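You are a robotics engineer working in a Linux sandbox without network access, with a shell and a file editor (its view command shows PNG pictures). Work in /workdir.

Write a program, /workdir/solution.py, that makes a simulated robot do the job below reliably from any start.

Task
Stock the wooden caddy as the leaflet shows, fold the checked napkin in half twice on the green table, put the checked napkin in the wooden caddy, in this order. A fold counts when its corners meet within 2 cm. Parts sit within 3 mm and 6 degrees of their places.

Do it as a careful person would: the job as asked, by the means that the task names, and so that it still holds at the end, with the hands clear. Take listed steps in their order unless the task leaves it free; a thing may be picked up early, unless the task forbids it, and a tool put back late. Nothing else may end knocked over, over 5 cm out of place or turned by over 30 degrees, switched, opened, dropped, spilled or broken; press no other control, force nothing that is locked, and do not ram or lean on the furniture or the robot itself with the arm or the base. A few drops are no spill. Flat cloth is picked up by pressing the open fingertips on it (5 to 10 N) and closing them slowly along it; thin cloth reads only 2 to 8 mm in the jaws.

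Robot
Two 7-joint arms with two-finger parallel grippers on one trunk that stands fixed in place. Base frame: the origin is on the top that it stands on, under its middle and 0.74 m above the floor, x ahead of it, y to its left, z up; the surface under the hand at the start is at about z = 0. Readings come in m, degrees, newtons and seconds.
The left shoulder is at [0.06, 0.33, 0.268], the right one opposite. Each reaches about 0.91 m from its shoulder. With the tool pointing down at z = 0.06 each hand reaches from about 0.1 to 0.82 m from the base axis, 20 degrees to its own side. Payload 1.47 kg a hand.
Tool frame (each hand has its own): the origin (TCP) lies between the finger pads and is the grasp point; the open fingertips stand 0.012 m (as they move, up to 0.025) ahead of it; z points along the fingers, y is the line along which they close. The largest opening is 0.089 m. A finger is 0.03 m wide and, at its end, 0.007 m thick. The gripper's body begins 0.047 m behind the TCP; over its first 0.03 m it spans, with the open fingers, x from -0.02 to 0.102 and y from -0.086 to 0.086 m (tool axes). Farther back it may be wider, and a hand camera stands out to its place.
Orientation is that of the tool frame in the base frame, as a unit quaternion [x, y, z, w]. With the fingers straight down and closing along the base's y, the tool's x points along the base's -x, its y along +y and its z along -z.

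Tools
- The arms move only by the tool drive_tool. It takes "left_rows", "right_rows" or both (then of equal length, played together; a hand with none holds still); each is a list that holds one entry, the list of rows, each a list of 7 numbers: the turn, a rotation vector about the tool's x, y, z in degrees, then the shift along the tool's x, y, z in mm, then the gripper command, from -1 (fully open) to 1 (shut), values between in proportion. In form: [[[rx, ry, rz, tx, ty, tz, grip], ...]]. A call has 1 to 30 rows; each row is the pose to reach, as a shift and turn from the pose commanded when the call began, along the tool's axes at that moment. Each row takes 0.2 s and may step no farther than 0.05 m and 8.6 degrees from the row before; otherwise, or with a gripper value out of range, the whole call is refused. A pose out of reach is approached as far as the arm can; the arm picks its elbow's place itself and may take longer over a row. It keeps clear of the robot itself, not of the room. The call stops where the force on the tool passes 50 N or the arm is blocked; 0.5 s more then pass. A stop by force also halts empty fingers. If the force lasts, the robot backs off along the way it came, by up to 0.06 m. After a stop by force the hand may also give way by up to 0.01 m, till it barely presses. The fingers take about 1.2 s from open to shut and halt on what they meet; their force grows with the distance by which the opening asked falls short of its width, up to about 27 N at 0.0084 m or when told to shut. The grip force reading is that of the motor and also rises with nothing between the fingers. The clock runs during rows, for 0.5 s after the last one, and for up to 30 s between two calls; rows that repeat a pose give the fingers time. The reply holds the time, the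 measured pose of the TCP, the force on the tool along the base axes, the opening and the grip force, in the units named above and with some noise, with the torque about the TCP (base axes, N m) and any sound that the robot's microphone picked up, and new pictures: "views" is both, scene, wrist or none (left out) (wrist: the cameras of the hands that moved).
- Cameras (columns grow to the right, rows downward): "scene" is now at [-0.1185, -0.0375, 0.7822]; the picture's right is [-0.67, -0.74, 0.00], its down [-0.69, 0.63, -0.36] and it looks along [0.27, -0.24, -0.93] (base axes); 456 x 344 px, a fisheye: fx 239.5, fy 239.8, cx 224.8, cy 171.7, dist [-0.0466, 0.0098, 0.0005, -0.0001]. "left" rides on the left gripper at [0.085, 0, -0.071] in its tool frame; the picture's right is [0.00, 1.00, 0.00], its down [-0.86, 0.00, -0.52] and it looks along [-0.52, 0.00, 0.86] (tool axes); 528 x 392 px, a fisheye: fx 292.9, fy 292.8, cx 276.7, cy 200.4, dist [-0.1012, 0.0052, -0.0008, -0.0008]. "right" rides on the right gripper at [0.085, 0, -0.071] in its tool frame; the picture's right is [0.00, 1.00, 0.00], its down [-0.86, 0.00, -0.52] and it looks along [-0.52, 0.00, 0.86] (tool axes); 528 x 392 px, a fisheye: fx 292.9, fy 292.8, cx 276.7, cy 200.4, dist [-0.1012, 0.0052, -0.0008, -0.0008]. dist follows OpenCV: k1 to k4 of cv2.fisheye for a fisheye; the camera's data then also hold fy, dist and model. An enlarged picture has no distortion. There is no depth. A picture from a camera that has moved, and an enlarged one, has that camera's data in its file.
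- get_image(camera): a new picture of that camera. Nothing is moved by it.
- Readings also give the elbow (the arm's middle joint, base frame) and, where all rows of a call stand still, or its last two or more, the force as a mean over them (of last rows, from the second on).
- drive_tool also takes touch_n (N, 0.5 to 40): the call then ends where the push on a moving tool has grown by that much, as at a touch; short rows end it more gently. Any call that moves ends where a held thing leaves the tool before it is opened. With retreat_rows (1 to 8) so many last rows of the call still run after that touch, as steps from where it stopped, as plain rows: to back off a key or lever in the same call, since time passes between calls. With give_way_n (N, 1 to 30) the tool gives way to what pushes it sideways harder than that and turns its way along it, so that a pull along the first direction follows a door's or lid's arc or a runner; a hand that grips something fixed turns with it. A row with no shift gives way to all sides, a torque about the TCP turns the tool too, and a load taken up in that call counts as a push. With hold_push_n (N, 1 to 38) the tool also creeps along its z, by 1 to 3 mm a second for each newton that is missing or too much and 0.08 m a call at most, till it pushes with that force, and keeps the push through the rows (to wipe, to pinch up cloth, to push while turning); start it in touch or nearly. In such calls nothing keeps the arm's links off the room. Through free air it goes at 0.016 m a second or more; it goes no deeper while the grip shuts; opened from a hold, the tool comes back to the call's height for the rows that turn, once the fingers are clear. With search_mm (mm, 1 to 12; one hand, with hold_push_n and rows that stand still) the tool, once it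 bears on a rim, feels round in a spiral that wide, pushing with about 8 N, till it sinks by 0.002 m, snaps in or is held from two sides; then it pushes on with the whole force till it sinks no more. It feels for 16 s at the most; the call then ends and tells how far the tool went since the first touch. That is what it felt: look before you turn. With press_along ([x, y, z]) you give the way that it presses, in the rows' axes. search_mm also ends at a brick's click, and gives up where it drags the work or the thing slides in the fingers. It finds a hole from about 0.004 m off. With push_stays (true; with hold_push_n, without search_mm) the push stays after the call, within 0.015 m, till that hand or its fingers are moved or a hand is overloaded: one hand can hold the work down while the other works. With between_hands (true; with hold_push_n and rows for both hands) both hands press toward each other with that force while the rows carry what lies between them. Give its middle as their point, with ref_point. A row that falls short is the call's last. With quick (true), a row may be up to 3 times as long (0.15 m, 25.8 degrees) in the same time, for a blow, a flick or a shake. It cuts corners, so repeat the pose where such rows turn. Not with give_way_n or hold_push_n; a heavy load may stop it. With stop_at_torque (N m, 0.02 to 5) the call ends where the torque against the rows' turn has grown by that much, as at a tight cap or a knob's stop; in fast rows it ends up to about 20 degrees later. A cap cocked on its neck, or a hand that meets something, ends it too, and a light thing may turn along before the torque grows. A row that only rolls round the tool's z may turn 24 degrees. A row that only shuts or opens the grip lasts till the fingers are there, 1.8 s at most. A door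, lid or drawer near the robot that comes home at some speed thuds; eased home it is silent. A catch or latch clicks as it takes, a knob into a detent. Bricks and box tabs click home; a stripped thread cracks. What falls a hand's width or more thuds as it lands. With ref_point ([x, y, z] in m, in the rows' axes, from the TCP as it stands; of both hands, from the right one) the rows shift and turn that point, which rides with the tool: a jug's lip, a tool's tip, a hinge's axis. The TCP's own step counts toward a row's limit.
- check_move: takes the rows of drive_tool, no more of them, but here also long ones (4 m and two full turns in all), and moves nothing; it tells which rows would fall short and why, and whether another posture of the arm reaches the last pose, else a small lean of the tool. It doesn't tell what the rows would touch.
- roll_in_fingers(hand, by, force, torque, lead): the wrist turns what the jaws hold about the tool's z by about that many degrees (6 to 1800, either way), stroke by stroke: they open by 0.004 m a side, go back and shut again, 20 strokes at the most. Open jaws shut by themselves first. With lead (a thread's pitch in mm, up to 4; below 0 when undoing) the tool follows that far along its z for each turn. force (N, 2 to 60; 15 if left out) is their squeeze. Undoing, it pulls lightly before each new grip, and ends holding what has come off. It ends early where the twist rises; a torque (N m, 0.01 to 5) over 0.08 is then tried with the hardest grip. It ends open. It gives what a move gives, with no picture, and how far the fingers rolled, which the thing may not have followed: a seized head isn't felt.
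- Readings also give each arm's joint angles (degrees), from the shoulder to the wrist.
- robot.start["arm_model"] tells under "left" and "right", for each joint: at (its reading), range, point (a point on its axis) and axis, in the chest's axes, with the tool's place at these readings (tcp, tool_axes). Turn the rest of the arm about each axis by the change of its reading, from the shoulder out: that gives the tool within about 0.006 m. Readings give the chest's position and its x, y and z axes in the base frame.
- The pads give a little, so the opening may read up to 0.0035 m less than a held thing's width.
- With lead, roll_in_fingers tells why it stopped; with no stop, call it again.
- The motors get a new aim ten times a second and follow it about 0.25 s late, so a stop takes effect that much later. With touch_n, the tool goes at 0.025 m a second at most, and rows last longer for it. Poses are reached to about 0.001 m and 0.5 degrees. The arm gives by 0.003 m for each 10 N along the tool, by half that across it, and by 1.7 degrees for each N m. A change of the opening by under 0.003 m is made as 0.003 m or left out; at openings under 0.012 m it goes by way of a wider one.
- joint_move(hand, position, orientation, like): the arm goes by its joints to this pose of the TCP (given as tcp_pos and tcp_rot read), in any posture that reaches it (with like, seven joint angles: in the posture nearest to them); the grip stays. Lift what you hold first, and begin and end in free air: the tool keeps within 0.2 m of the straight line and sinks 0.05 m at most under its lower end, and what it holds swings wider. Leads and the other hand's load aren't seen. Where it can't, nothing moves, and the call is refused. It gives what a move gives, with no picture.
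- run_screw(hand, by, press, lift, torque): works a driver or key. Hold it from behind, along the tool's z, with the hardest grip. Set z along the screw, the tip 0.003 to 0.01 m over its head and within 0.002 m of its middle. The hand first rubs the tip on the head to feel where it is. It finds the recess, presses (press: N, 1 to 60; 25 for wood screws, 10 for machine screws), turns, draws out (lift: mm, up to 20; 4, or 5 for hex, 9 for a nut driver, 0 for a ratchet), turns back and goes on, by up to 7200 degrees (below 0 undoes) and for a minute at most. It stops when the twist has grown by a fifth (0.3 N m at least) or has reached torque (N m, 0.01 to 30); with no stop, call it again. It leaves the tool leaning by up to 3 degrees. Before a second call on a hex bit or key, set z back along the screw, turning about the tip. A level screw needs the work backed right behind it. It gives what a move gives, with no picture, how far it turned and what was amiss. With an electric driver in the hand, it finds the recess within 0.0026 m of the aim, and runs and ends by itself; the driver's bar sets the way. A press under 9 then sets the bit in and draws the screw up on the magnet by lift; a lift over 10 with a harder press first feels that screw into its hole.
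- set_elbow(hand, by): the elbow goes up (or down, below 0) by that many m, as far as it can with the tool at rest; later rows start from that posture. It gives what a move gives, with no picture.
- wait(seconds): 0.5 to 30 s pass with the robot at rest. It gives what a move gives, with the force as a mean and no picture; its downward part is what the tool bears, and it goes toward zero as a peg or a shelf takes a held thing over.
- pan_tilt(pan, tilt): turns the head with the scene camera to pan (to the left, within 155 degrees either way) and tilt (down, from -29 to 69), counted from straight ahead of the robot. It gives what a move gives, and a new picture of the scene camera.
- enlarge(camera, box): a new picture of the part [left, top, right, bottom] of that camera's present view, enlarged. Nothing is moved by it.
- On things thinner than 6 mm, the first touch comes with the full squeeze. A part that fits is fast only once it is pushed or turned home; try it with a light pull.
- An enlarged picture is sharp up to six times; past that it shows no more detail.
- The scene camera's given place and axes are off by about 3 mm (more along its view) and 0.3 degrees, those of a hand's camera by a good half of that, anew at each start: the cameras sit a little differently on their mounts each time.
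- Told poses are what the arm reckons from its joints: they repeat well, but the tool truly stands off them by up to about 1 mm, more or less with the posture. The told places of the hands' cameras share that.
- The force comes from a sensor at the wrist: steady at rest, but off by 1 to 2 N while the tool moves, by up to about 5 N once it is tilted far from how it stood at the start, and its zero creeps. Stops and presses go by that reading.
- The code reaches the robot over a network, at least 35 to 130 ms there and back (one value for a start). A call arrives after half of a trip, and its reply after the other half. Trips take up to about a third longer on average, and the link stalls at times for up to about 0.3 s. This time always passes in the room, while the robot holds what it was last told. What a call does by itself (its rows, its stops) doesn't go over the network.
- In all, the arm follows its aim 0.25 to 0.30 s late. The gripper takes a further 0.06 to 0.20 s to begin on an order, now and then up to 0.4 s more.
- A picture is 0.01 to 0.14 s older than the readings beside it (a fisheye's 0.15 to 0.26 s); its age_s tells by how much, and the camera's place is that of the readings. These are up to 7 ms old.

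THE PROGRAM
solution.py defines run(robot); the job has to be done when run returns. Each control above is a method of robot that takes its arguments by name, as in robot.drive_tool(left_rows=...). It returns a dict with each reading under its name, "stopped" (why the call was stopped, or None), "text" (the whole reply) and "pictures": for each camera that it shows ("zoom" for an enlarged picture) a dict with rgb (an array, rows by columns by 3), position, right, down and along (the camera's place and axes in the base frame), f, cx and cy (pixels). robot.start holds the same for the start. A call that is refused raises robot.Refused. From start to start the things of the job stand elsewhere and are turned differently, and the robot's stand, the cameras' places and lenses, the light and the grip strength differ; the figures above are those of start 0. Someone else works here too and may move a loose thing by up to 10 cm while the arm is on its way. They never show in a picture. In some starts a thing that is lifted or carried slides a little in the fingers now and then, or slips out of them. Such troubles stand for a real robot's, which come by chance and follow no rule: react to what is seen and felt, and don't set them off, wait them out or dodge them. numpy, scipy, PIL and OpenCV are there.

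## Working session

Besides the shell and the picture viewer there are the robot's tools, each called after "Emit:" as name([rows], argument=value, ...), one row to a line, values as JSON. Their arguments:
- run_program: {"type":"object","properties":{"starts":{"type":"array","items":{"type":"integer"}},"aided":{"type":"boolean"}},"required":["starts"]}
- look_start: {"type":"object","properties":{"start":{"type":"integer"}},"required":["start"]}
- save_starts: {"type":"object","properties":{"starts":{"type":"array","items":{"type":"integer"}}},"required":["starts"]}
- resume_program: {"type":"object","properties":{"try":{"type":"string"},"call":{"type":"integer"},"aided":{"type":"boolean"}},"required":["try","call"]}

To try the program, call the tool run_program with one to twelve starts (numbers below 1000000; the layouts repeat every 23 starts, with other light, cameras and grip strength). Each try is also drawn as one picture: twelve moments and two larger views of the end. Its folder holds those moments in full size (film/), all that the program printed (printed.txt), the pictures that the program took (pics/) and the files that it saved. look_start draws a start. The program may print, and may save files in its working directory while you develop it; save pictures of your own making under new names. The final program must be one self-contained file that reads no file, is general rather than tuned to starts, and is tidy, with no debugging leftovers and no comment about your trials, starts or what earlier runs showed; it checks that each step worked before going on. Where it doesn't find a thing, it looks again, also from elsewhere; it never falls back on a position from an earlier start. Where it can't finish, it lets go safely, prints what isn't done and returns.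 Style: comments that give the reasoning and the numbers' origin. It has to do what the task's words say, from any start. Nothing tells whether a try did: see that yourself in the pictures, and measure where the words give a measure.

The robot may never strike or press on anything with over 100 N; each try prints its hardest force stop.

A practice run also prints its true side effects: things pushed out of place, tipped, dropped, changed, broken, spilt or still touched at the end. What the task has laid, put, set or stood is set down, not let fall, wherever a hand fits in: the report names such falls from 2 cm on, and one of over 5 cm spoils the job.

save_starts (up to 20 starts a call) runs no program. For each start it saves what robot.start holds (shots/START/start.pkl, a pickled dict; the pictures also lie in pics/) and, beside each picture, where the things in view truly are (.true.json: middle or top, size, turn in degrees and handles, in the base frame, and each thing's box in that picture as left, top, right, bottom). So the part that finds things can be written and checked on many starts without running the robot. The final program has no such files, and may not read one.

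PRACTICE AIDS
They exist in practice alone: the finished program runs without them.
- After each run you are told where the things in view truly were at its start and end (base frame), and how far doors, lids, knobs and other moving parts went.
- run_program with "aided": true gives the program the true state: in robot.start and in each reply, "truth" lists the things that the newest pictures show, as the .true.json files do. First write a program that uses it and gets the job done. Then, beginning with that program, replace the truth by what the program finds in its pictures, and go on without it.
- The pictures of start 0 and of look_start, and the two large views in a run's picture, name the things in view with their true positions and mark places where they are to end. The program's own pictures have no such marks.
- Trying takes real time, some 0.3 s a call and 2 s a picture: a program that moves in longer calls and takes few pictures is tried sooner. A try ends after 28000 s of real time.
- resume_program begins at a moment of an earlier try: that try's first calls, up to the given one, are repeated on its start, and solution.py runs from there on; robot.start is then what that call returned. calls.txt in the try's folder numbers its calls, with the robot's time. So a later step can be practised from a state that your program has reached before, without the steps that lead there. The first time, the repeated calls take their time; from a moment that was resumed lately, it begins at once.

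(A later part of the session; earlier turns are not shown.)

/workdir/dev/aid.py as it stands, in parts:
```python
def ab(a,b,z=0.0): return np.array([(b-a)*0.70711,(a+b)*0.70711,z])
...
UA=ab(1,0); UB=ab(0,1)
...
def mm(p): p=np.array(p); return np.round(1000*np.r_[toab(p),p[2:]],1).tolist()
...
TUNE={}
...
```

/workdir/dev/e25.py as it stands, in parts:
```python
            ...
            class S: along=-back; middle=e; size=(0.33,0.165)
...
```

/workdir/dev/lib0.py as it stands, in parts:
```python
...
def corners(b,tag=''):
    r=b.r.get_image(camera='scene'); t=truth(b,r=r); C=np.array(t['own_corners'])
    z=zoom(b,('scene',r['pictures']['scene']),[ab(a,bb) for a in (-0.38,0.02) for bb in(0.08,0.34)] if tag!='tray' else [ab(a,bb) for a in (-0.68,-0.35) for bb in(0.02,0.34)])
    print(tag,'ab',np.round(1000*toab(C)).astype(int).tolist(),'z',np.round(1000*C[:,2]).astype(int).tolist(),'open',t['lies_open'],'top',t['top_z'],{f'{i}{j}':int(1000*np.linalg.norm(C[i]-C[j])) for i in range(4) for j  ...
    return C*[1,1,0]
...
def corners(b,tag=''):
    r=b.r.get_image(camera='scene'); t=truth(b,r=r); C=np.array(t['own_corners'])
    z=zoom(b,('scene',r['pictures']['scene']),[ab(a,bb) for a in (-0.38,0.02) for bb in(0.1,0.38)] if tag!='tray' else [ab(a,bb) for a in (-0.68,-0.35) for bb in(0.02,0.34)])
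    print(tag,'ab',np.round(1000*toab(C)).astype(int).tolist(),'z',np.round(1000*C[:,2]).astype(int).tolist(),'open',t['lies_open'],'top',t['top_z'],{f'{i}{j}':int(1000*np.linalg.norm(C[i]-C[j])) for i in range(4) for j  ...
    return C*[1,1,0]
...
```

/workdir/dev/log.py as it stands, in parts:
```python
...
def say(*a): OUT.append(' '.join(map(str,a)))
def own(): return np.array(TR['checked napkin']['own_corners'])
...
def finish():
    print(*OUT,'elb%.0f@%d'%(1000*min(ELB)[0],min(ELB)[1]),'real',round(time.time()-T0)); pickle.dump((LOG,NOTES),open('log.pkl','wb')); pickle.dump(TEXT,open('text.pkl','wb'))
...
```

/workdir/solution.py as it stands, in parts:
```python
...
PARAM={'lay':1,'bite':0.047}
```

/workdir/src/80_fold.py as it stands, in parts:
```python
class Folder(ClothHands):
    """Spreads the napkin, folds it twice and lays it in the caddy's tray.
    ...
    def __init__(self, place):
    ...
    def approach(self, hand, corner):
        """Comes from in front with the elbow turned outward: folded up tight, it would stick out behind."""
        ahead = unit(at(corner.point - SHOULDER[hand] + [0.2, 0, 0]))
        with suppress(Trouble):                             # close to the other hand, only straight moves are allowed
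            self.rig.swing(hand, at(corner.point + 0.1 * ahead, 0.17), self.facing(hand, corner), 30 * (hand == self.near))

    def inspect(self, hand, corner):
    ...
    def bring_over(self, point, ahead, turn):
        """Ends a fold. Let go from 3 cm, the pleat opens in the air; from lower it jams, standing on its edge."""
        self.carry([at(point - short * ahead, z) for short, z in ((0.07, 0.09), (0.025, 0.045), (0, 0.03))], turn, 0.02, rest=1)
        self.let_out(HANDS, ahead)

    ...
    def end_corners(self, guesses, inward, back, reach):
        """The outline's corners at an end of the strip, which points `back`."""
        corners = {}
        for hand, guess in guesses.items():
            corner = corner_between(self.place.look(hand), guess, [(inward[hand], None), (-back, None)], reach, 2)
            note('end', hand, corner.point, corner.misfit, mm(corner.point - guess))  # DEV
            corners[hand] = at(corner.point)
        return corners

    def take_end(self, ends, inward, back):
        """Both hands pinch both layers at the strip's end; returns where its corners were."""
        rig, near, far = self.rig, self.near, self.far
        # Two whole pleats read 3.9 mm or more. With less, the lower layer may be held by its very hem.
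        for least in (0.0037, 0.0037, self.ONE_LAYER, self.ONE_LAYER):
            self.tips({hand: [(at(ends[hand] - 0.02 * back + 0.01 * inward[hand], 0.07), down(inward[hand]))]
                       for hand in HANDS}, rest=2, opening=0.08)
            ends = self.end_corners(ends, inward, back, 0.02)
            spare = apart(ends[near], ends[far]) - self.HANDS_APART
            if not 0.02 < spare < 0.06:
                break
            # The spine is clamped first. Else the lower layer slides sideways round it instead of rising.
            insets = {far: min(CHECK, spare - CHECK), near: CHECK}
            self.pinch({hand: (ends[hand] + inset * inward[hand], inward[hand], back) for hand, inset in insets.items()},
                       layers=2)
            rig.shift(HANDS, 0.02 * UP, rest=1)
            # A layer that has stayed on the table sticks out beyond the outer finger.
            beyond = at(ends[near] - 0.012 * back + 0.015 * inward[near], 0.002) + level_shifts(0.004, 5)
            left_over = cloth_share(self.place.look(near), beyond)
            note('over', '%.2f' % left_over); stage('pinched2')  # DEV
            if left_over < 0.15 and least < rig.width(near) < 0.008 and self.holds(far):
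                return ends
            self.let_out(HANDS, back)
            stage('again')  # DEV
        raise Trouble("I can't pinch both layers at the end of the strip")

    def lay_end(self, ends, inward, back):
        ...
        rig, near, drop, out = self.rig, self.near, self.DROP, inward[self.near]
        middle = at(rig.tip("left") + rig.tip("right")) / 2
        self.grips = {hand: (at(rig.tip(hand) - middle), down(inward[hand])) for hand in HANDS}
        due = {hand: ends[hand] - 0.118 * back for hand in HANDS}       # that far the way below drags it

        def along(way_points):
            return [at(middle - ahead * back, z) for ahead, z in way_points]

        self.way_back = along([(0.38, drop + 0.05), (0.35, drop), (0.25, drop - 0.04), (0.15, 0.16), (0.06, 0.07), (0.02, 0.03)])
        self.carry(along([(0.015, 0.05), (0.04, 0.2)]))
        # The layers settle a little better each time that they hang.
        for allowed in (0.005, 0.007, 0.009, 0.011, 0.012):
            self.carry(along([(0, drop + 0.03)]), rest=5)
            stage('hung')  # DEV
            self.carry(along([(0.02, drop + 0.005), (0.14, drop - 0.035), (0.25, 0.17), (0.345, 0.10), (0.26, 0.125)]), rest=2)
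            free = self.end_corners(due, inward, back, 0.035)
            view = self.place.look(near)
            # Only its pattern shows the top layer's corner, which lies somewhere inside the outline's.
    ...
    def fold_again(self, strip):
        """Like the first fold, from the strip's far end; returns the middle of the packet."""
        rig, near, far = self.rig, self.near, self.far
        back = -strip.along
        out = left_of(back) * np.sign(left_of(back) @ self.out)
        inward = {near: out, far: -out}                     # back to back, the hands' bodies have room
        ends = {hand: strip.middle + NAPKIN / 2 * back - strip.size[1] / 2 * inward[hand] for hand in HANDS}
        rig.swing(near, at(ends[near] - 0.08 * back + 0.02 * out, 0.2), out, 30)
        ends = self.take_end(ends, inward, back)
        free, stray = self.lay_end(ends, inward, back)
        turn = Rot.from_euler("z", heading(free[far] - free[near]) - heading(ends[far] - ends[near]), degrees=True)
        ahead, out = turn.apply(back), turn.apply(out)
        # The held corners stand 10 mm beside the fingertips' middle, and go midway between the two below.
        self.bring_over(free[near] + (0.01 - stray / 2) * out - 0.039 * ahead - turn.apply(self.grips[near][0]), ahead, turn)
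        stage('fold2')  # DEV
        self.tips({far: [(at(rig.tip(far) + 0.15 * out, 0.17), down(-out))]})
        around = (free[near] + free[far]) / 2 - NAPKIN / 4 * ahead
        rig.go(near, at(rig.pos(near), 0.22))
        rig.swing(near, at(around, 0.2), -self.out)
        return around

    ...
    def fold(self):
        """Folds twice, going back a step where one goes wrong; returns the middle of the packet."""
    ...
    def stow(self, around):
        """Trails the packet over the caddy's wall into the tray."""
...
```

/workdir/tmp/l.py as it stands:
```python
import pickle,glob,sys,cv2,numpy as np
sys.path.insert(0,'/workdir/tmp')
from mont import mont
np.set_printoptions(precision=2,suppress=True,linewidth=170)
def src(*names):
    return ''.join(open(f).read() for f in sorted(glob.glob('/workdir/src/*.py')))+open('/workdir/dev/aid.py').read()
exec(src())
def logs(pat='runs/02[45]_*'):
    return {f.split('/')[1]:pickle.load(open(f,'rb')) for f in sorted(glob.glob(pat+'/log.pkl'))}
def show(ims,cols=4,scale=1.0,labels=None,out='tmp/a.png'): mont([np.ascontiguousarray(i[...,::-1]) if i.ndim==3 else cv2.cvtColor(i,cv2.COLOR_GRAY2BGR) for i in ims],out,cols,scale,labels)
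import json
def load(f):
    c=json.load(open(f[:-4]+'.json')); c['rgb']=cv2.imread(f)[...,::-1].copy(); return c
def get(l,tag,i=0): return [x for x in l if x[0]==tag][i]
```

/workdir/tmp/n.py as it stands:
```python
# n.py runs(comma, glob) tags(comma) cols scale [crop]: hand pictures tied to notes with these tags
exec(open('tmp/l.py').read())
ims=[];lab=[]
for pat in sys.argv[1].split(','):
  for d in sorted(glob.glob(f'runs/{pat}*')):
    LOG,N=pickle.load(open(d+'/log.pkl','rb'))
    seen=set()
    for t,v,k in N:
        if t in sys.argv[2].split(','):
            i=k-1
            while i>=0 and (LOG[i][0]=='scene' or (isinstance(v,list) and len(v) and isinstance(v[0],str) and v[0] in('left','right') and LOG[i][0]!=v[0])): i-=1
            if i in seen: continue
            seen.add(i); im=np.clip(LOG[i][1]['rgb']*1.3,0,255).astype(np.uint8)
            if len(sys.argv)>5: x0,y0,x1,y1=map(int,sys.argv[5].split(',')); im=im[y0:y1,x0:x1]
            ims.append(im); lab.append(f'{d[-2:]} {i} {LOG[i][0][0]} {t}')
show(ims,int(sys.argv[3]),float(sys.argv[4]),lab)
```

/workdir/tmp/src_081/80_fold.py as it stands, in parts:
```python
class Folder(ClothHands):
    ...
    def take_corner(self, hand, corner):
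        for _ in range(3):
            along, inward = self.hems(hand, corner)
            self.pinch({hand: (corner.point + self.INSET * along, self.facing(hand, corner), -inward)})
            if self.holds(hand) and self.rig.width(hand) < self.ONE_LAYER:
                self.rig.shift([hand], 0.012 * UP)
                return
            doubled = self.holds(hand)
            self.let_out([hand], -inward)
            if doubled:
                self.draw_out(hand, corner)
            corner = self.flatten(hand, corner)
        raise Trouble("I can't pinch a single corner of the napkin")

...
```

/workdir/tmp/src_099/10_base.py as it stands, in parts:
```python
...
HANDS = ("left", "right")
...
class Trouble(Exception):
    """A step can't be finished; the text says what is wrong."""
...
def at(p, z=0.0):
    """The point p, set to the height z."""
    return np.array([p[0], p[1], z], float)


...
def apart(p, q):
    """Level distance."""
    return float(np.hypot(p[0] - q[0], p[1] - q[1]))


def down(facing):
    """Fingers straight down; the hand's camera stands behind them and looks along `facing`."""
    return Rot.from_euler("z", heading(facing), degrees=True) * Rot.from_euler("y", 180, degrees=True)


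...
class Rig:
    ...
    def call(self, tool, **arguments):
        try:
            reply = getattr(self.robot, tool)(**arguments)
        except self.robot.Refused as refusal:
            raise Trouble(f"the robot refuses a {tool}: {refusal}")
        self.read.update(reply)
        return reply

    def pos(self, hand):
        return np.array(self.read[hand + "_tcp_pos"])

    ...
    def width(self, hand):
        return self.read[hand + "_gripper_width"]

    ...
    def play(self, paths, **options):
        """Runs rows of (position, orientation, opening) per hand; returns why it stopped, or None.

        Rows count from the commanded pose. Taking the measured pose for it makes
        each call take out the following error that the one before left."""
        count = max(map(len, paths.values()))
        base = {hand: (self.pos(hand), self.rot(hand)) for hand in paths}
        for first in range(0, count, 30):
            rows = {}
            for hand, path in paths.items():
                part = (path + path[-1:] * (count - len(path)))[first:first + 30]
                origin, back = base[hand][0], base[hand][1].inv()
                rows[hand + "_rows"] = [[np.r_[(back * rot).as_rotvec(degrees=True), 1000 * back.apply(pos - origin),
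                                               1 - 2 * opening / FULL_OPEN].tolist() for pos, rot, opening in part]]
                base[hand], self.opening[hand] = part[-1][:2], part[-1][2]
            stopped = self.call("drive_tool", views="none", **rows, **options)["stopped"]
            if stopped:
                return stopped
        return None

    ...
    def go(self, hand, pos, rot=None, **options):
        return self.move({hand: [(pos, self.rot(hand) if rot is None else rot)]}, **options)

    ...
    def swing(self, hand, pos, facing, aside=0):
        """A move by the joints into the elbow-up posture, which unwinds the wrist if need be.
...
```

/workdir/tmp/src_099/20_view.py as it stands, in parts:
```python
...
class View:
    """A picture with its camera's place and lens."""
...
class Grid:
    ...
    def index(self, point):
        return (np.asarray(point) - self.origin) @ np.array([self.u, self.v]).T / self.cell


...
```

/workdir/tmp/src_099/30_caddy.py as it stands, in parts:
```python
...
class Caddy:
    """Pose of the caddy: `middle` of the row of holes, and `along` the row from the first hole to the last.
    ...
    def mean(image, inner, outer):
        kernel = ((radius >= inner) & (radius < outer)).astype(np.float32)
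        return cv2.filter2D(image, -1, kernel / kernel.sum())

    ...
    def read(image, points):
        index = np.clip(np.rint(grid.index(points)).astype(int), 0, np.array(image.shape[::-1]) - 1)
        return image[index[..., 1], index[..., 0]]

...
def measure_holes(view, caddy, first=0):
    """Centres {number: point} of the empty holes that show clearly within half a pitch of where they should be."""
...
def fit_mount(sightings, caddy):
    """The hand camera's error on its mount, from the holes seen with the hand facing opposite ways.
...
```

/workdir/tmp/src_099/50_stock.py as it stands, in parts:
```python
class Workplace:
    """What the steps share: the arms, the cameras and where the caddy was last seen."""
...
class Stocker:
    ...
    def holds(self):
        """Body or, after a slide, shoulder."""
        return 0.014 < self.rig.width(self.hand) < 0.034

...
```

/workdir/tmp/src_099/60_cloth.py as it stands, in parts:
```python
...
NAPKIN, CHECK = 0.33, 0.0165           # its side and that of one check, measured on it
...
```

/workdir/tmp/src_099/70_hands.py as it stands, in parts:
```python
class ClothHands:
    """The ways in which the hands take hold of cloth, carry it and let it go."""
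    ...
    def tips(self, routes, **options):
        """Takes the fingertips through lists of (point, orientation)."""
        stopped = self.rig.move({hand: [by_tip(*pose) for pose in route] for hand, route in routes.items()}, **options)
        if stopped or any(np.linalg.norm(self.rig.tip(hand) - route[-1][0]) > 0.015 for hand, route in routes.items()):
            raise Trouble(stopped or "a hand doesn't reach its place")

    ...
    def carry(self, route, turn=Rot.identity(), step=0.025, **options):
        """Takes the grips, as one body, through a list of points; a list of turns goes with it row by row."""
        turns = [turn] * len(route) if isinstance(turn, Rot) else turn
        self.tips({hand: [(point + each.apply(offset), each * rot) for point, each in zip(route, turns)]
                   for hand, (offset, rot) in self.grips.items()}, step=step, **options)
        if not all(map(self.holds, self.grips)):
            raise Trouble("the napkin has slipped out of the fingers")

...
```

```bash
cd /workdir && for d in runs/02[4-9]_* runs/03[0-5]_*; do echo "${d#runs/}: $(tr '\n' ' ' < $d/printed.txt | tail -c 190)"; done | cut -c1-230
```

```text
024_start29: 18, -17, 0, 106, 0, 91, -18], [14, -16, -20, 137, -7, 58, -137]] ['1.0', '0.0', '0.9', '0.9', '1.2', '-0.3', '1.0', '0.3', '0.9', '0.4', '1.5', '21.3 search [0.3, -0.5, 0.8]', '0.7', '0.2'] 
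024_start30: 0, -18, 1, 106, 0, 91, -19], [12, -16, -19, 137, -6, 58, -138]] ['0.9', '-0.1', '0.4', '0.1', '0.9', '19.7 search [0.3, -0.7, -0.2]', '0.4', '0.3', '1.5', '0.4', '1.0', '0.0', '0.8', '0.6'] 
025_start31: 0.0, 0.0] 122.0 90 MOVED in6 orange sauce bottle [0.0, 0.0, 0.0] 84.0 78 MOVED end red sauce bottle [0.0, 0.0, 0.0] 122.0 90 MOVED end orange sauce bottle [0.0, 0.0, 0.0] 84.0 78 4 searches 
025_start32: 0 searches 
025_start33: 0 searches 
025_start34: 0 searches 
025_start35: SLID red sauce bottle [0.7, -0.4, -26.2] 1 4 searches 
025_start36: , 0.0] 68.0 79 MOVED hole6 orange sauce bottle [0.0, 0.0, 0.0] 68.0 79 MOVED in6 orange sauce bottle [0.0, 0.0, 0.0] 68.0 79 MOVED end orange sauce bottle [0.0, 0.0, 0.0] 68.0 79 1 searches 
025_start37: 0 searches 
025_start38: SLID orange sauce bottle [-0.7, -0.3, -24.1] 2 SLID ranch bottle [-0.1, -1.1, -20.6] 2 3 searches 
025_start39: 2 searches 
025_start40: LOST orange sauce bottle [0.2, 0.2, 109.2] ([3.5, 2.1, 0.0], 2) 0 searches 
025_start41: 0 searches 
025_start42: 1 searches 
026_start31:   LOC pepper [-4.8, -2.3, -8.0]   search  [0.0035, -0.0015, -0.0218] TROUBLE I can't find the pepper standing anywhere 2/0.23 
026_start36:   LOC pepper [-5.0, -1.0, -8.0]   search  [0.0024, -0.0032, -0.0213] TROUBLE I can't find the pepper standing anywhere 3/0.32 
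026_start38:   LOC pepper [-5.2, 2.1, -8.0]   search  [0.0026, -0.0031, -0.0213] TROUBLE I can't find the pepper standing anywhere 2/0.20 
026_start40:   LOC pepper [-5.3, -1.4, -8.0]   search  [0.0033, -0.0024, -0.0217] TROUBLE I can't find the pepper standing anywhere 3/0.25 
027_start31: TROUBLE I can't find the salt standing anywhere 0.0/1.0/0 0.0/1.0/0 57 231.4 
027_start36: TROUBLE I can't get the salt into its hole 0.0/1.0/0 0.0/1.0/0 0.0/1.0/0 0.0/0.9/0 0.0/1.0/0 0.0/1.0/0 38 194.3 
027_start43: TROUBLE I can't get the salt into its hole 0.0/1.0/0 0.0/0.9/0 0.0/0.9/0 0.0/0.9/0 0.0/1.0/0 0.0/0.9/0 38 196.3 
027_start44: TROUBLE I can't find the salt standing anywhere 0.0/0.9/0 20 90.0 
027_start45: TROUBLE I can't get the salt into its hole 0.0/1.0/0 0.0/1.0/0 0.0/1.0/0 0.0/1.0/0 0.0/1.0/0 0.0/1.0/0 38 210.3 
027_start46: TROUBLE I can't get the salt into its hole 0.0/1.0/0 0.0/0.9/0 0.0/0.9/0 0.0/1.0/0 0.0/0.9/0 0.0/1.0/0 62 282.4 
028_start31:   search  [-0.0012, 0.0003, -0.0206]   search  [-0.0012, -0.001, -0.0203] 0.0/1.0/1 0.0/1.0/1 0.0/0.9/1 0.0/0.9/1 0.0/1.0/1 0.0/0.9/1 0.0/0.9/0 36 222.2 
028_start44: 0.0/1.0/1 0.0/0.9/1 0.0/0.9/1 0.0/0.9/1 0.0/0.9/1 0.0/1.0/1 0.0/0.9/0 33 197.7 
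029_start31: 4 lw2.4 hem0 rw3.6   fold2 2-1 3,-31,1 3-1 -10,-79,2 0-1 6,-13,26 MAX 80 |   pressed2 2-1 4,-35,1 3-1 -10,-79,2 0-1 -1,-11,14 MAX 80 | hem10 rw2.9 hemNone   tray 3-0 71,-16,-5 2-1 0,-34,0 | 
029_start44: (right hand): the force on the tool passed its limit  STOP stopped in row 1 (right hand): the arm was blocked; the commanded pose hem0 rw6.6 hem-11 lw3.2   tray 3-0 -112,59,-8 2-1 -6,-2,2 | 
030_start31:   fold1 3-0 5,-6,1 2-1 1,10,7 | 
031_start31: cop26,0 F7.6 z-0.3 W12.7  -13 STOP stopped in row 10 (left hand): the arm was blocked (hand on something  l t4.0 e-0.2>-0.6,0.1 cop23,-5 F8.0 z-0.1 W13.2  none   end 3-0 8,-8,0 2-1 1,11,6 | 
032_start31: 3 l t2.0 e0.2>0.0,0.0 cop14,5 F7.5 z-0.6 W2.9  -3 l t3.0 e-0.1>-0.5,-0.1 cop27,2 F7.9 z-0.4 W3.2  -10 l t4.0 e0.1>-0.2,0.1 cop27,-5 F7.3 z0.3 W3.6  none   end 3-0 4,4,5 2-1 6,17,4 | 
033_start31:   b0.34 0,0:21 5,0:2 10,0:-20 0,12:36 8,12:21  b0.28 0,0:10 5,0:-12 10,0:-31 0,12:21 8,12:-9 every row is in reach  right z0 a0:74 a-0.03:70 a-0.08:38  right z0.12 a0:49 a-0.03:27 a-0.08:24 
034_start31: held L4,-42,3 R-6,-44,12 | o30 L6,-55,-7 R-2,-50,2 | o60 L6,-55,-7 R-3,-45,1 | low L6,-55,-7 R-3,-45,1 | half L6,-49,-7 R-3,-45,1 | swept L5,-20,10 R-8,-35,1 | up L6,-8,5 R-0,8,11 | 
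035_start31: held L13,40,8 R-12,40,9 | open L14,12,1 R-11,13,1 | up L14,12,1 R-11,13,1 | pressed L12,7,1 R-11,8,1 | 
```

```bash
cd /workdir && python3 - <<'E'
import pickle,glob
for f in sorted(glob.glob('runs/072*/text.pkl')+glob.glob('runs/099*/text.pkl')):
    T=pickle.load(open(f,'rb')); z=[]
    for i,t in enumerate(T[:175]):
        if t[1].get('touch_n')==5:
            j=i+1 if 'search_mm' in T[i+1][1] else i
            z.append('%d%s'%(T[j][4]['right'][0][2],'s' if j>i else ''))
    print(f[5:-9],' '.join(z))
E
grep -o "LOST[^)]*)\|SLID[^)]*\]" runs/025*/printed.txt; grep -n "opening\|grip" runs/025_start40/solution.py | tail -12 | cut -c1-170; head -c 600 runs/025_start31/printed.txt; echo; head -c 400 runs/025_start36/printed.txt
```

```text
072_start71 
072_start72 
072_start73 
072_start74 
072_start75 
072_start76 
072_start77 
072_start78 
072_start79 
072_start80 
099_start104 62 63 64s 64 64 62 63
099_start105 64 63 63 63 64 63 64
099_start106 64 63 63 63 63 62 63
099_start107 62 63 64 63 62s 64 63
099_start108 64 64s 64 63s 63 55 63s
099_start109 63 63 63 64 63 63 64
099_start110 63 63 63s 63 63 63 63s
099_start111 64 64 63 67s 64 62 63s
099_start112 63 63 64 62 63 64 64
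099_start113 63 63 63s 63 63 62 64
099_start114 64 62 64 64 63s 64 64
099_start115 64 64 92 64 63 64s 62
runs/025_start31/printed.txt:SLID black shaker [0.2, -0.1, -17.4]
runs/025_start31/printed.txt:LOST red sauce bottle [1.2, 0.4, 107.2] ([-24.7, 14.8, -3.0], 40)
runs/025_start35/printed.txt:SLID red sauce bottle [0.7, -0.4, -26.2]
runs/025_start36/printed.txt:SLID black shaker [-0.2, -0.2, -28.3]
runs/025_start38/printed.txt:SLID orange sauce bottle [-0.7, -0.3, -24.1]
runs/025_start38/printed.txt:SLID ranch bottle [-0.1, -1.1, -20.6]
runs/025_start40/printed.txt:LOST orange sauce bottle [0.2, 0.2, 109.2] ([3.5, 2.1, 0.0], 2)
101:        """Runs rows of (position, orientation, opening) per hand; returns why it stopped, or None.
113:                                               1 - 2 * opening / FULL_OPEN].tolist() for pos, rot, opening in part]]
114:                base[hand], self.opening[hand] = part[-1][:2], part[-1][2]
120:    def move(self, routes, step=0.04, opening=None, rest=0, **options):
131:                                 self.opening[hand] if opening is None else opening)
142:    def stay(self, hand, rows=1, opening=None, **options):
143:        opening = self.opening[hand] if opening is None else opening
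144:        return self.play({hand: [(self.pos(hand), self.rot(hand), opening)] * rows}, **options)
185:                p=np.array(T0[n]['centre']); g.go(h,at(p,0.15),R,opening=0.055,rest=2); pic('hover%d'%k)
189:            g.go(h,at(p,z),R); E.append(np.round(1000*np.linalg.norm(g.pos(h)-at(p,z)),1)); g.stay(h,opening=0)
195:                print('LOST',n,mm(g.pos(h)-at(p,z)),x and (mm(x['centre']-p),x['tilt'])); done.pop(); g.go(h,at(g.pos(h),0.2),R,opening=0.055,rest=2); pic('lost'); co
202:            g.stay(h,opening=0.046); g.go(h,at(q,0.15),R,rest=2); pic('in%d'%k)
MOVED hole1 orange sauce bottle [17.0, -53.7, -24.0] 56.0 79
SLID black shaker [0.2, -0.1, -17.4] 1
MOVED rim1 orange sauce bottle [-0.7, -0.7, 0.0] 54.0 79
MOVED in1 orange sauce bottle [0.7, 0.7, 0.0] 63.0 80
MOVED hover2 orange sauce bottle [0.0, 0.0, 0.0] 63.0 80
MOVED hole2 orange sauce bottle [5.7, -1.4, 0.0] 5.0 79
MOVED hole2 lime juice bottle [-2.8, 1.4, 0.0] 135.0 4
LOST red sauce bottle [1.2, 0.4, 107.2] ([-24.7, 14.8, -3.0], 40)
MOVED lost red sauce bottle [-1.4, 25.5, -29.0] 122.0 90
MOVED lost orange sauce bottle [7.1, 8.5, 1.0] 84.0 78
MOVED lost lime juice bottle [2.1, -2.1, 0.
MOVED hole1 orange sauce bottle [31.8, -43.1, -24.0] 66.0 78
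SLID black shaker [-0.2, -0.2, -28.3] 1
MOVED rim1 orange sauce bottle [0.0, 0.0, 0.0] 66.0 78
MOVED in1 orange sauce bottle [-1.4, -1.4, 0.0] 68.0 79
MOVED hover2 orange sauce bottle [0.0, 0.0, 0.0] 68.0 79
MOVED hole2 orange sauce bottle [0.0, 0.0, 0.0] 68.0 79
MOVED in2 orange sauce bottle [0.0, 0.0, 0.0] 68.0 79
MOVED hover3 orange s
```

```bash
cd /workdir && python3 - <<'E'
p='src/10_base.py'; s=open(p).read()
s=s.replace("""        for first in range(0, count, 30):
            rows = {}
""","""        for first in range(0, count, 30):
            if any(np.linalg.norm(self.pos(hand) - base[hand][0]) > 0.01 for hand in paths):
                return "a hand doesn't reach its place"     # a row out of reach has ended the call before
            rows = {}
""")
open(p,'w').write(s)
p='src/80_fold.py'; s=open(p).read()
a=s.index("        # Two whole pleats read 3.9"); b=s.index("            # The spine is clamped first.")
s=s[:a]+"""        for _ in range(3):
            self.tips({hand: [(at(ends[hand] - 0.02 * back + 0.01 * inward[hand], 0.07), down(inward[hand]))]
                       for hand in HANDS}, rest=2, opening=0.08)
            ends = self.end_corners(ends, inward, back, 0.02)
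            # A rounded end of the spine makes the strip seem narrower than it is.
            ends[far] = ends[far] + max(0, NAPKIN / 2 - 0.005 - apart(ends[near], ends[far])) * inward[near]
            spare = apart(ends[near], ends[far]) - self.HANDS_APART
"""+s[b:]
s=s.replace("""            if left_over < 0.15 and least < rig.width(near) < 0.008 and self.holds(far):""",
"""            # Two pleats read 3 to 6 mm. From 8 mm on the cloth is wedged crosswise, and a layer will drop out.
            if left_over < 0.15 and self.ONE_LAYER < rig.width(near) < 0.008 and self.holds(far):""")
s=s.replace("""            corners[hand] = at(corner.point)
        return corners
""","""            if corner.misfit > 0.55:                        # a straight edge would give 0.67
                raise Trouble("the end of the strip isn't where it should be")
            corners[hand] = at(corner.point)
        return corners
""")
s=s.replace("""        self.way_back = along([(0.38, drop + 0.05), (0.35, drop), (0.25, drop - 0.04), (0.15, 0.16), (0.06, 0.07), (0.02, 0.03)])
""","""        self.way_back = along([(0.345, drop + 0.045), (0.335, drop), (0.24, drop - 0.04), (0.14, 0.16), (0.06, 0.07),
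                               (0.02, 0.03)])
""")
s=s.replace("""        # The held corners stand 10 mm beside the fingertips' middle, and go midway between the two below.
        self.bring_over(free[near] + (0.01 - stray / 2) * out - 0.039 * ahead - turn.apply(self.grips[near][0]), ahead, turn)
""","""        # The held corners land 12 mm beside the fingertips and 39 mm ahead; they go midway between the two below.
        tip = free[near] + (0.012 - stray / 2) * out - 0.039 * ahead
        self.bring_over(tip - turn.apply(self.grips[near][0]), ahead, turn)
""")
s=s.replace("""            with suppress(Trouble):
                self.carry([at((rig.tip("left") + rig.tip("right")) / 2, self.DROP + 0.045)] + self.way_back)
""","""            for point in [at((rig.tip("left") + rig.tip("right")) / 2, self.DROP + 0.045)] + self.way_back:
                with suppress(Trouble):                     # whatever goes wrong, the way leads on down to the table
                    self.carry([point])
""")
open(p,'w').write(s)
E
cat > tmp/mount.py <<'E'
# mount.py run: the right camera's mount as that run measured it
exec(open('tmp/l.py').read())
fs=sorted(glob.glob(f'runs/{sys.argv[1]}/pics/*_right.png')); c=Caddy(ab(-0.5196,0.038),UA); S=[]
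for f in fs[:4]:
    v=View(load(f))
    if abs(v.eye[2]-0.291)<0.01 and len(S)<2: S.append((v,measure_holes(v,c)))
print(np.round(fit_mount(S,c),5).tolist())
E
cat > dev/e26.py <<'E'

def run(robot):
    try:
        w=Workplace(robot); rig=w.rig; rig.call('get_image',camera='scene'); rig.call('get_image',camera='right'); LOG.clear(); TUNE.update(PARAM)
        for h in HANDS: rig.opening[h]=rig.width(h)
        w.caddy=Caddy(ab(-0.5196,0.038),UA); w.mount['right']=np.array(PARAM['mount'])
        f=Folder.__new__(Folder); ClothHands.__init__(f,w); f.near,f.far='right','left'; f.out=UB; f.side=UA; f.lead=-UA
        f.brink=ab(-0.183,0.375); f.red_hem=0; f.red_side={'right':0,'left':1}
        C=own(); first=f.fold_once; n=[0]
        def once():
            n[0]+=1
            if n[0]>1: return first()
            rig.go('right',at(rig.pos('right'),0.22)); m=at(C.mean(0))+0.08*UB; rig.swing('right',at(m,0.2),-UB); rig.go('left',at(m+0.2*UB+0.1*UA,0.2),down(UA)); return m
        f.fold_once=once
        f.stow(f.fold())
    except Trouble as e: say('TROUBLE',e)
    except Exception: say(traceback.format_exc()[-600:])
    finish()
E
M=$(python3 tmp/mount.py 100_start120); echo $M; ./mkp.sh e26 "{'mount':$M}"
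```

```text
[-0.00037, 0.00118, 0.00158, -0.00109, -0.00026, -5e-05]
```

Emit:
resume_program(try="100_start120", call=207, aided=true)

```text
start 120: the program ran to its end; ended at 600 s after 193 calls; force stops 0; side effects: none; picture: runs/111_start120/film.png
truly, at the start (base frame, m): white shaker middle [0.717, -0.297, 0.048], turned 135.0 degrees; black shaker middle [0.674, -0.419, 0.048], turned 135.0 degrees; red sauce bottle middle [0.552, -0.462, 0.055], turned 135.0 degrees; green sauce bottle middle [0.729, -0.364, 0.055], turned 135.0 degrees; orange sauce bottle middle [0.607, -0.407, 0.055], turned 135.0 degrees; ranch bottle middle [0.662, -0.352, 0.055], turned 135.0 degrees; lime juice bottle middle [0.619, -0.474, 0.055], turned 135.0 degrees; checked napkin middle [0.194, 0.027, 0.014], its own corners [[0.247, 0.031, 0.001], [0.231, -0.056, 0.004], [0.12, -0.092, 0.001], [0.168, 0.155, 0.001]], 35% lying open; green table top [0.214, -0.26, 0.0], turned 135.0 degrees; wooden caddy top [0.508, -0.227, 0.006], turned 135.0 degrees; wooden caddy middle [0.486, -0.249, 0.015], turned 135.0 degrees; table caddy leaflet middle [0.249, -0.62, 0.133], turned 119.0 degrees; bottle board middle [0.654, -0.4, 0.004], turned 135.0 degrees
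truly, at the end (base frame, m): white shaker middle [0.479, -0.425, 0.048], turned 135.0 degrees; black shaker middle [0.45, -0.397, 0.048], turned 135.0 degrees; red sauce bottle middle [0.423, -0.37, 0.055], turned 129.0 degrees; green sauce bottle middle [0.395, -0.341, 0.055], turned 141.0 degrees; orange sauce bottle middle [0.366, -0.313, 0.055], turned 136.0 degrees; ranch bottle middle [0.338, -0.284, 0.055], turned 136.0 degrees; lime juice bottle middle [0.31, -0.256, 0.055], turned 135.0 degrees; checked napkin middle [0.495, -0.207, 0.012], its own corners [[0.392, -0.178, 0.015], [0.388, -0.169, 0.008], [0.376, -0.171, 0.007], [0.4, -0.222, 0.007]], 27% lying open; green table top [0.214, -0.26, 0.0], turned 135.0 degrees; wooden caddy top [0.508, -0.227, 0.006], turned 135.0 degrees; wooden caddy middle [0.486, -0.249, 0.015], turned 135.0 degrees; bottle board middle [0.654, -0.399, 0.004], turned 135.0 degrees; soup bowl middle [0.368, 0.679, 0.194], turned -135.0 degrees
P(355,167 0.91) el( 0.19 4,-7) er(0:2,-2 0.02 6,7) lw11.7[12,8:1.3] rw2.1[-26,9:2.5] over 1.00 
 pinched2 -36,-5,24 -5,-2,0 J-156 | 
 again@24 -9,-4 -5,-2 | el( 0.22 6,-15) er(0:4,-0 0.20 7,7) lw11.7[31,7:0.8] rw2.3[-8,-6:1.7] over 0.00 
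 pinched2 -0,6,12 -5,-2,0 J-156 | 
 again@38 -7,1 -5,-2 | el( 0.39 2,-23) er(0:2,0 0.23 3,-6) lw3.6[8,28,-4:0.9] rw2.9[-17,6,5:2.2] over 0.00 
 pinched2 0,0,6 -4,-3,0 J-152 | 
 hung -1,1,6 4,-13,5 J-148 | el( 0.22 2,-5) er(2:-7,-4 0.23 -22,-22) t(2:-24,24 0.34 g38,-5) stray 19.1 
 laid2 0,0,6 -12,-26,3 J-160 | 
 hung 0,0,6 8,-13,5 J-146 | el( 0.19 3,-9) er(1:2,-2 0.27 1,5) t(1:-2,-0 0.34 g3,-6) stray 20.1 
 laid2 0,0,6 -12,-23,3 J-155 | 
 hung 1,1,5 8,-12,5 J-146 | el( 0.15 -2,1) er(2:-4,-2 0.19 -22,-21) t(2:-20,26 0.37 g38,-7) stray 17.9 
 laid2 0,0,6 -17,-31,3 J-155 | 
 hung 1,1,5 8,-12,5 J-145 | el( 0.15 -1,1) er(2:-4,-2 0.18 -19,-20) t(2:-21,26 0.37 g37,-8) stray 18.8 
 laid2 0,0,6 -16,-31,3 J-154 | 
 hung 0,0,5 6,-13,5 J-145 | el( 0.16 2,-1) er(2:-4,-2 0.20 -18,-22) t(2:-22,25 0.37 g35,-6) stray 19.0 
 laid2 1,1,5 -16,-30,2 J-154 | AFRESH the strip doesn't lie flat short@98 LEANT@99 short@99 LEANT@100 LEANT@101 LEANT@102 P(351,169 0.91) el( 0.28 3,-16) er(0:2,-4 0.24 2,8) lw11.2[11,3:1.4] rw2.9[-9,0:1.7] over 0.00 
 pinched2 0,-3,-10 2,-19,0 J-157 | 
 hung 1,-3,-10 4,-11,-1 J-150 | el( 0.23 2,-16) er(2:-1,-1 0.26 -11,-18) t(1:-2,0 0.35 g8,1) stray 12.7 
 laid2 0,-3,-10 -4,-16,1 J-161 | 
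 hung 1,-2,-10 3,-7,-1 J-145 | el( 0.24 4,-12) er(1:3,-3 0.21 -2,-5) t(1:-2,-1 0.35 g6,3) stray 8.1 
 laid2 1,-3,-10 -1,-10,-1 J-156 | 
 hung 1,-2,-10 1,-4,-1 J-144 | el( 0.25 3,-11) er(1:3,-2 0.19 -1,-4) t(1:-1,0 0.34 g5,2) stray 8.2 
 laid2 1,-4,-10 -2,-9,-1 J-155 | 
 fold2@149 -3,-8 -13,-3 -6,4 M20 | W(290,314) tray [-0.7, -1.5, 0.0] 0.0 P(176,174 0.90) rw3.1[5:2.5] 
 pinched@162 -3,-8 -13,-4 -4,-1 M14 | 
 again2@166 -2,-8 -15,-5 -4,-2 M16 | P(169,173 0.89) rw3.1[-3:2.5] 
 pinched@174 -3,-10 -16,-6 -4,-4 M17 | 
 again2@178 -4,-9 -16,-4 -5,-2 M16 | P(168,173 0.88) rw12.0[-7:2.5] 
 pinched@186 -5,-9 -18,-5 -4,-4 M18 | 
 tray@191 7,-10 -46,-29 -9,-4 M56 | W(290,314) tray [-0.7, -0.1, 0.0] 0.0 room [28.9, 6.0, 6.0] [5. 7.] [0.187 0.177] elb-233@105 real 821
```

```bash
cd /workdir && python3 - <<'E'
import pickle
T=pickle.load(open('runs/111_start120/text.pkl','rb'))
for i in range(95,104):
    t=T[i]; print(i+1,t[0],t[2],t[4]['left'][:2],t[4]['right'][:2],[l[:170] for l in t[3].split('\n') if 'leant' in l or 'short by' in l])
E
python3 tmp/n.py 111_start120 patch,pinched,room 3 0.9
```

```text
96 drive_tool [6, 6] ([-167.4, 333.2, 185.8], [156.2, 31.6, -125.3, 140.9, 29.3, 62.0, 57.4]) ([-165.0, 205.9, 184.2], [137.7, -27.0, -71.1, 131.5, -29.4, 61.4, -141.7]) []
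97 drive_tool [5, 5] ([-87.3, 332.6, 95.2], [168.7, 33.3, -130.2, 162.2, 35.0, 46.6, 53.3]) ([-84.3, 204.9, 95.7], [175.6, -26.7, -102.8, 131.6, -36.2, 48.3, -128.5]) []
98 drive_tool [3, 3] ([-60.2, 331.7, 68.1], [170.3, 33.8, -128.5, 168.2, 40.1, 42.2, 50.0]) ([-67.3, 205.1, 77.7], [175.4, -59.6, -93.2, 127.4, -67.0, 69.7, -108.1]) ['right hand out of reach, approached as far as the arm can: row 2 (row 2: joint 1 at its end (1 is at the shoulder); short by 0.013 m and 0.0 degrees)']
99 drive_tool [7, 7] ([-53.2, 332.4, 67.0], [170.4, 35.9, -128.5, 169.5, 42.5, 43.2, 47.9]) ([-66.5, 204.9, 78.2], [175.2, -67.1, -90.3, 126.7, -71.4, 76.0, -106.4]) ['right hand out of reach, approached as far as the arm can: row 1 (row 1: joint 1 at its end (1 is at the shoulder); short by 0.005 m and 0.0 degrees)', 'the right upper arm leant on something, up to 15 N']
100 drive_tool [2, 2] ([-52.4, 331.6, 127.6], [166.5, 53.5, -132.0, 164.8, 41.8, 64.2, 44.4]) ([-66.8, 204.4, 137.9], [173.3, -64.3, -82.3, 124.5, -64.5, 81.2, -107.8]) ['the right upper arm leant on something, up to 5 N']
101 drive_tool [4, 4] ([-53.4, 331.6, 127.7], [166.2, 53.0, -131.8, 164.5, 41.7, 64.2, 44.5]) ([-66.5, 204.4, 137.7], [173.5, -64.3, -82.4, 124.4, -64.5, 81.2, -107.8]) ['the right upper arm leant on something, up to 4 N']
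102 drive_tool [3, 3] ([-52.7, 331.6, 220.2], [162.9, 60.1, -142.4, 153.5, 32.6, 81.9, 44.5]) ([-66.0, 204.1, 220.7], [173.2, -61.0, -72.9, 117.7, -56.6, 89.6, -110.1]) ['the right upper arm leant on something, up to 5 N']
103 drive_tool [4] ([-42.7, 467.1, 240.5], [139.3, 44.1, -143.0, 144.1, 25.9, 75.4, 26.3]) ([-66.2, 204.2, 220.2], [173.3, -60.9, -73.0, 117.7, -56.6, 89.7, -110.1]) []
104 joint_move [] ([-42.1, 466.1, 240.0], [6.0, -34.4, -0.2, 145.8, -0.1, 68.6, -24.2]) ([-66.2, 204.2, 220.2], [173.3, -60.9, -73.0, 117.7, -56.6, 89.7, -110.1]) []
```

View /workdir/tmp/a.png

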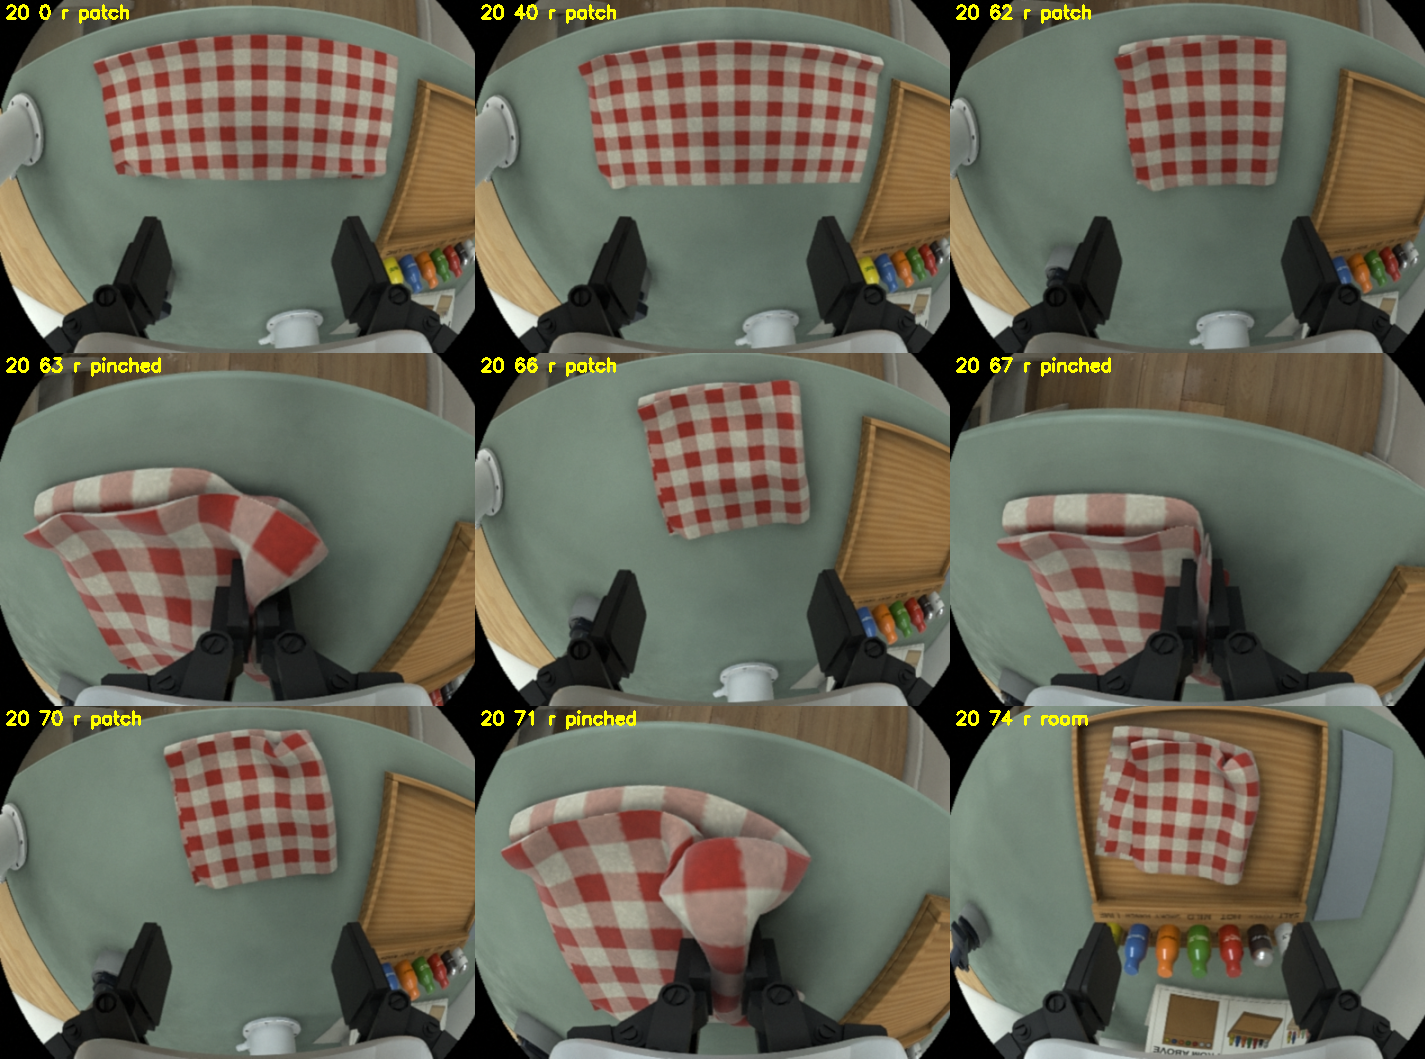

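```bash
cd /workdir && python3 - <<'E'
import pickle,re
import numpy as np
def ab(t,h):
    v=eval(re.search(h+r'_elbow: (\[.*?\])',t).group(1)); return [round(x) for x in (707.1*(v[1]-v[0]),707.1*(v[0]+v[1]),1000*v[2])]
for r,a,b in (('111_start120',48,100),('099_start111',212,250)):
    T=pickle.load(open(f'runs/{r}/text.pkl','rb'))
    for i in range(a,b):
        t=T[i]
        if t[0]=='drive_tool' and (t[4]['right'][0][2]>340 or i>92 and r[0]=='1') or t[0]=='joint_move' : print(i+1,[round(x) for x in t[4]['right'][0]],'L',[round(x) for x in t[4]['left'][1]],ab(t[3],'left'),'R',[round(x) for x in t[4]['right'][1]],ab(t[3],'right'))
E
```

```text
52 [-24, 204, 352] L [89, -62, -28, 134, -25, 104, 114] [345, 460, 445] R [90, -2, -12, 98, 0, 83, -148] [-254, -153, 562]
59 [-125, 205, 353] L [96, -44, -39, 122, -26, 94, 109] [275, 432, 507] R [125, -18, -50, 107, -14, 84, -148] [-339, -161, 557]
60 [-26, 205, 353] L [88, -61, -28, 133, -24, 104, 114] [346, 453, 450] R [130, -3, -51, 99, -3, 83, -146] [-262, -149, 562]
67 [-123, 205, 352] L [97, -45, -40, 122, -27, 94, 110] [274, 439, 503] R [132, -20, -55, 107, -17, 85, -145] [-351, -152, 553]
68 [-25, 204, 352] L [89, -62, -28, 133, -25, 104, 114] [343, 458, 448] R [139, -4, -59, 99, -3, 83, -146] [-265, -147, 562]
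75 [-125, 205, 353] L [96, -44, -39, 123, -26, 94, 110] [275, 434, 506] R [133, -21, -55, 107, -17, 86, -144] [-354, -151, 552]
76 [-25, 204, 353] L [88, -61, -27, 133, -25, 104, 113] [346, 453, 450] R [140, -4, -60, 99, -4, 83, -145] [-268, -147, 562]
83 [-123, 205, 353] L [98, -45, -40, 122, -27, 95, 111] [272, 439, 503] R [133, -21, -55, 107, -17, 86, -145] [-353, -151, 553]
84 [-25, 204, 353] L [89, -62, -28, 133, -25, 104, 114] [343, 458, 447] R [140, -4, -60, 99, -4, 83, -145] [-268, -146, 562]
91 [-124, 206, 352] L [96, -45, -39, 123, -27, 94, 110] [276, 435, 505] R [134, -21, -56, 107, -18, 86, -144] [-354, -149, 552]
92 [-124, 205, 368] L [96, -43, -39, 120, -25, 96, 109] [271, 429, 510] R [134, -20, -56, 104, -17, 88, -145] [-351, -149, 553]
93 [-370, 208, 368] L [78, 33, -64, 66, 29, 98, 68] [17, 218, 503] R [119, -40, -59, 105, -34, 97, -164] [-450, -195, 510]
94 [-360, 208, 323] L [87, 29, -66, 80, 26, 88, 68] [40, 204, 515] R [117, -42, -60, 114, -35, 90, -161] [-459, -203, 503]
95 [-265, 207, 283] L [138, 13, -106, 111, 13, 73, 73] [143, 220, 557] R [123, -38, -60, 122, -32, 82, -151] [-442, -180, 515]
96 [-165, 206, 184] L [156, 32, -125, 141, 29, 62, 57] [197, 141, 534] R [138, -27, -71, 132, -29, 61, -142] [-392, -136, 537]
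97 [-84, 205, 96] L [169, 33, -130, 162, 35, 47, 53] [231, 144, 532] R [176, -27, -103, 132, -36, 48, -128] [-350, -60, 525]
98 [-67, 205, 78] L [170, 34, -128, 168, 40, 42, 50] [236, 141, 530] R [175, -60, -93, 127, -67, 70, -108] [-436, 14, 414]
99 [-66, 205, 78] L [170, 36, -128, 170, 42, 43, 48] [241, 134, 525] R [175, -67, -90, 127, -71, 76, -106] [-448, 24, 382]
100 [-67, 204, 138] L [166, 54, -132, 165, 42, 64, 44] [269, 73, 471] R [173, -64, -82, 124, -64, 81, -108] [-448, 11, 401]
217 [-178, 269, 194] L [-5, -21, 9, 142, 4, 58, 46] [221, 228, 560] R [52, 2, 5, 120, 0, 58, 12] [-263, -129, 559]
220 [-102, 202, 200] L [-5, -21, 9, 142, 4, 58, 46] [221, 228, 560] R [93, -6, -23, 128, -3, 58, -154] [-278, -165, 565]
233 [-50, 195, 353] L [9, -49, 14, 134, 10, 94, 64] [335, 157, 500] R [91, -6, -15, 103, -1, 83, -149] [-271, -168, 565]
240 [-150, 196, 354] L [6, -29, 23, 121, 11, 86, 70] [257, 195, 547] R [120, -22, -46, 110, -15, 85, -148] [-358, -174, 554]
241 [-51, 196, 353] L [8, -48, 14, 133, 11, 94, 64] [330, 154, 502] R [124, -9, -45, 103, -6, 83, -145] [-289, -156, 563]
248 [-149, 195, 353] L [2, -30, 25, 121, 12, 87, 69] [253, 188, 546] R [126, -25, -50, 110, -19, 86, -145] [-373, -165, 548]
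249 [-50, 195, 352] L [5, -49, 16, 133, 12, 94, 62] [325, 144, 499] R [132, -10, -51, 103, -8, 83, -143] [-298, -151, 562]
```

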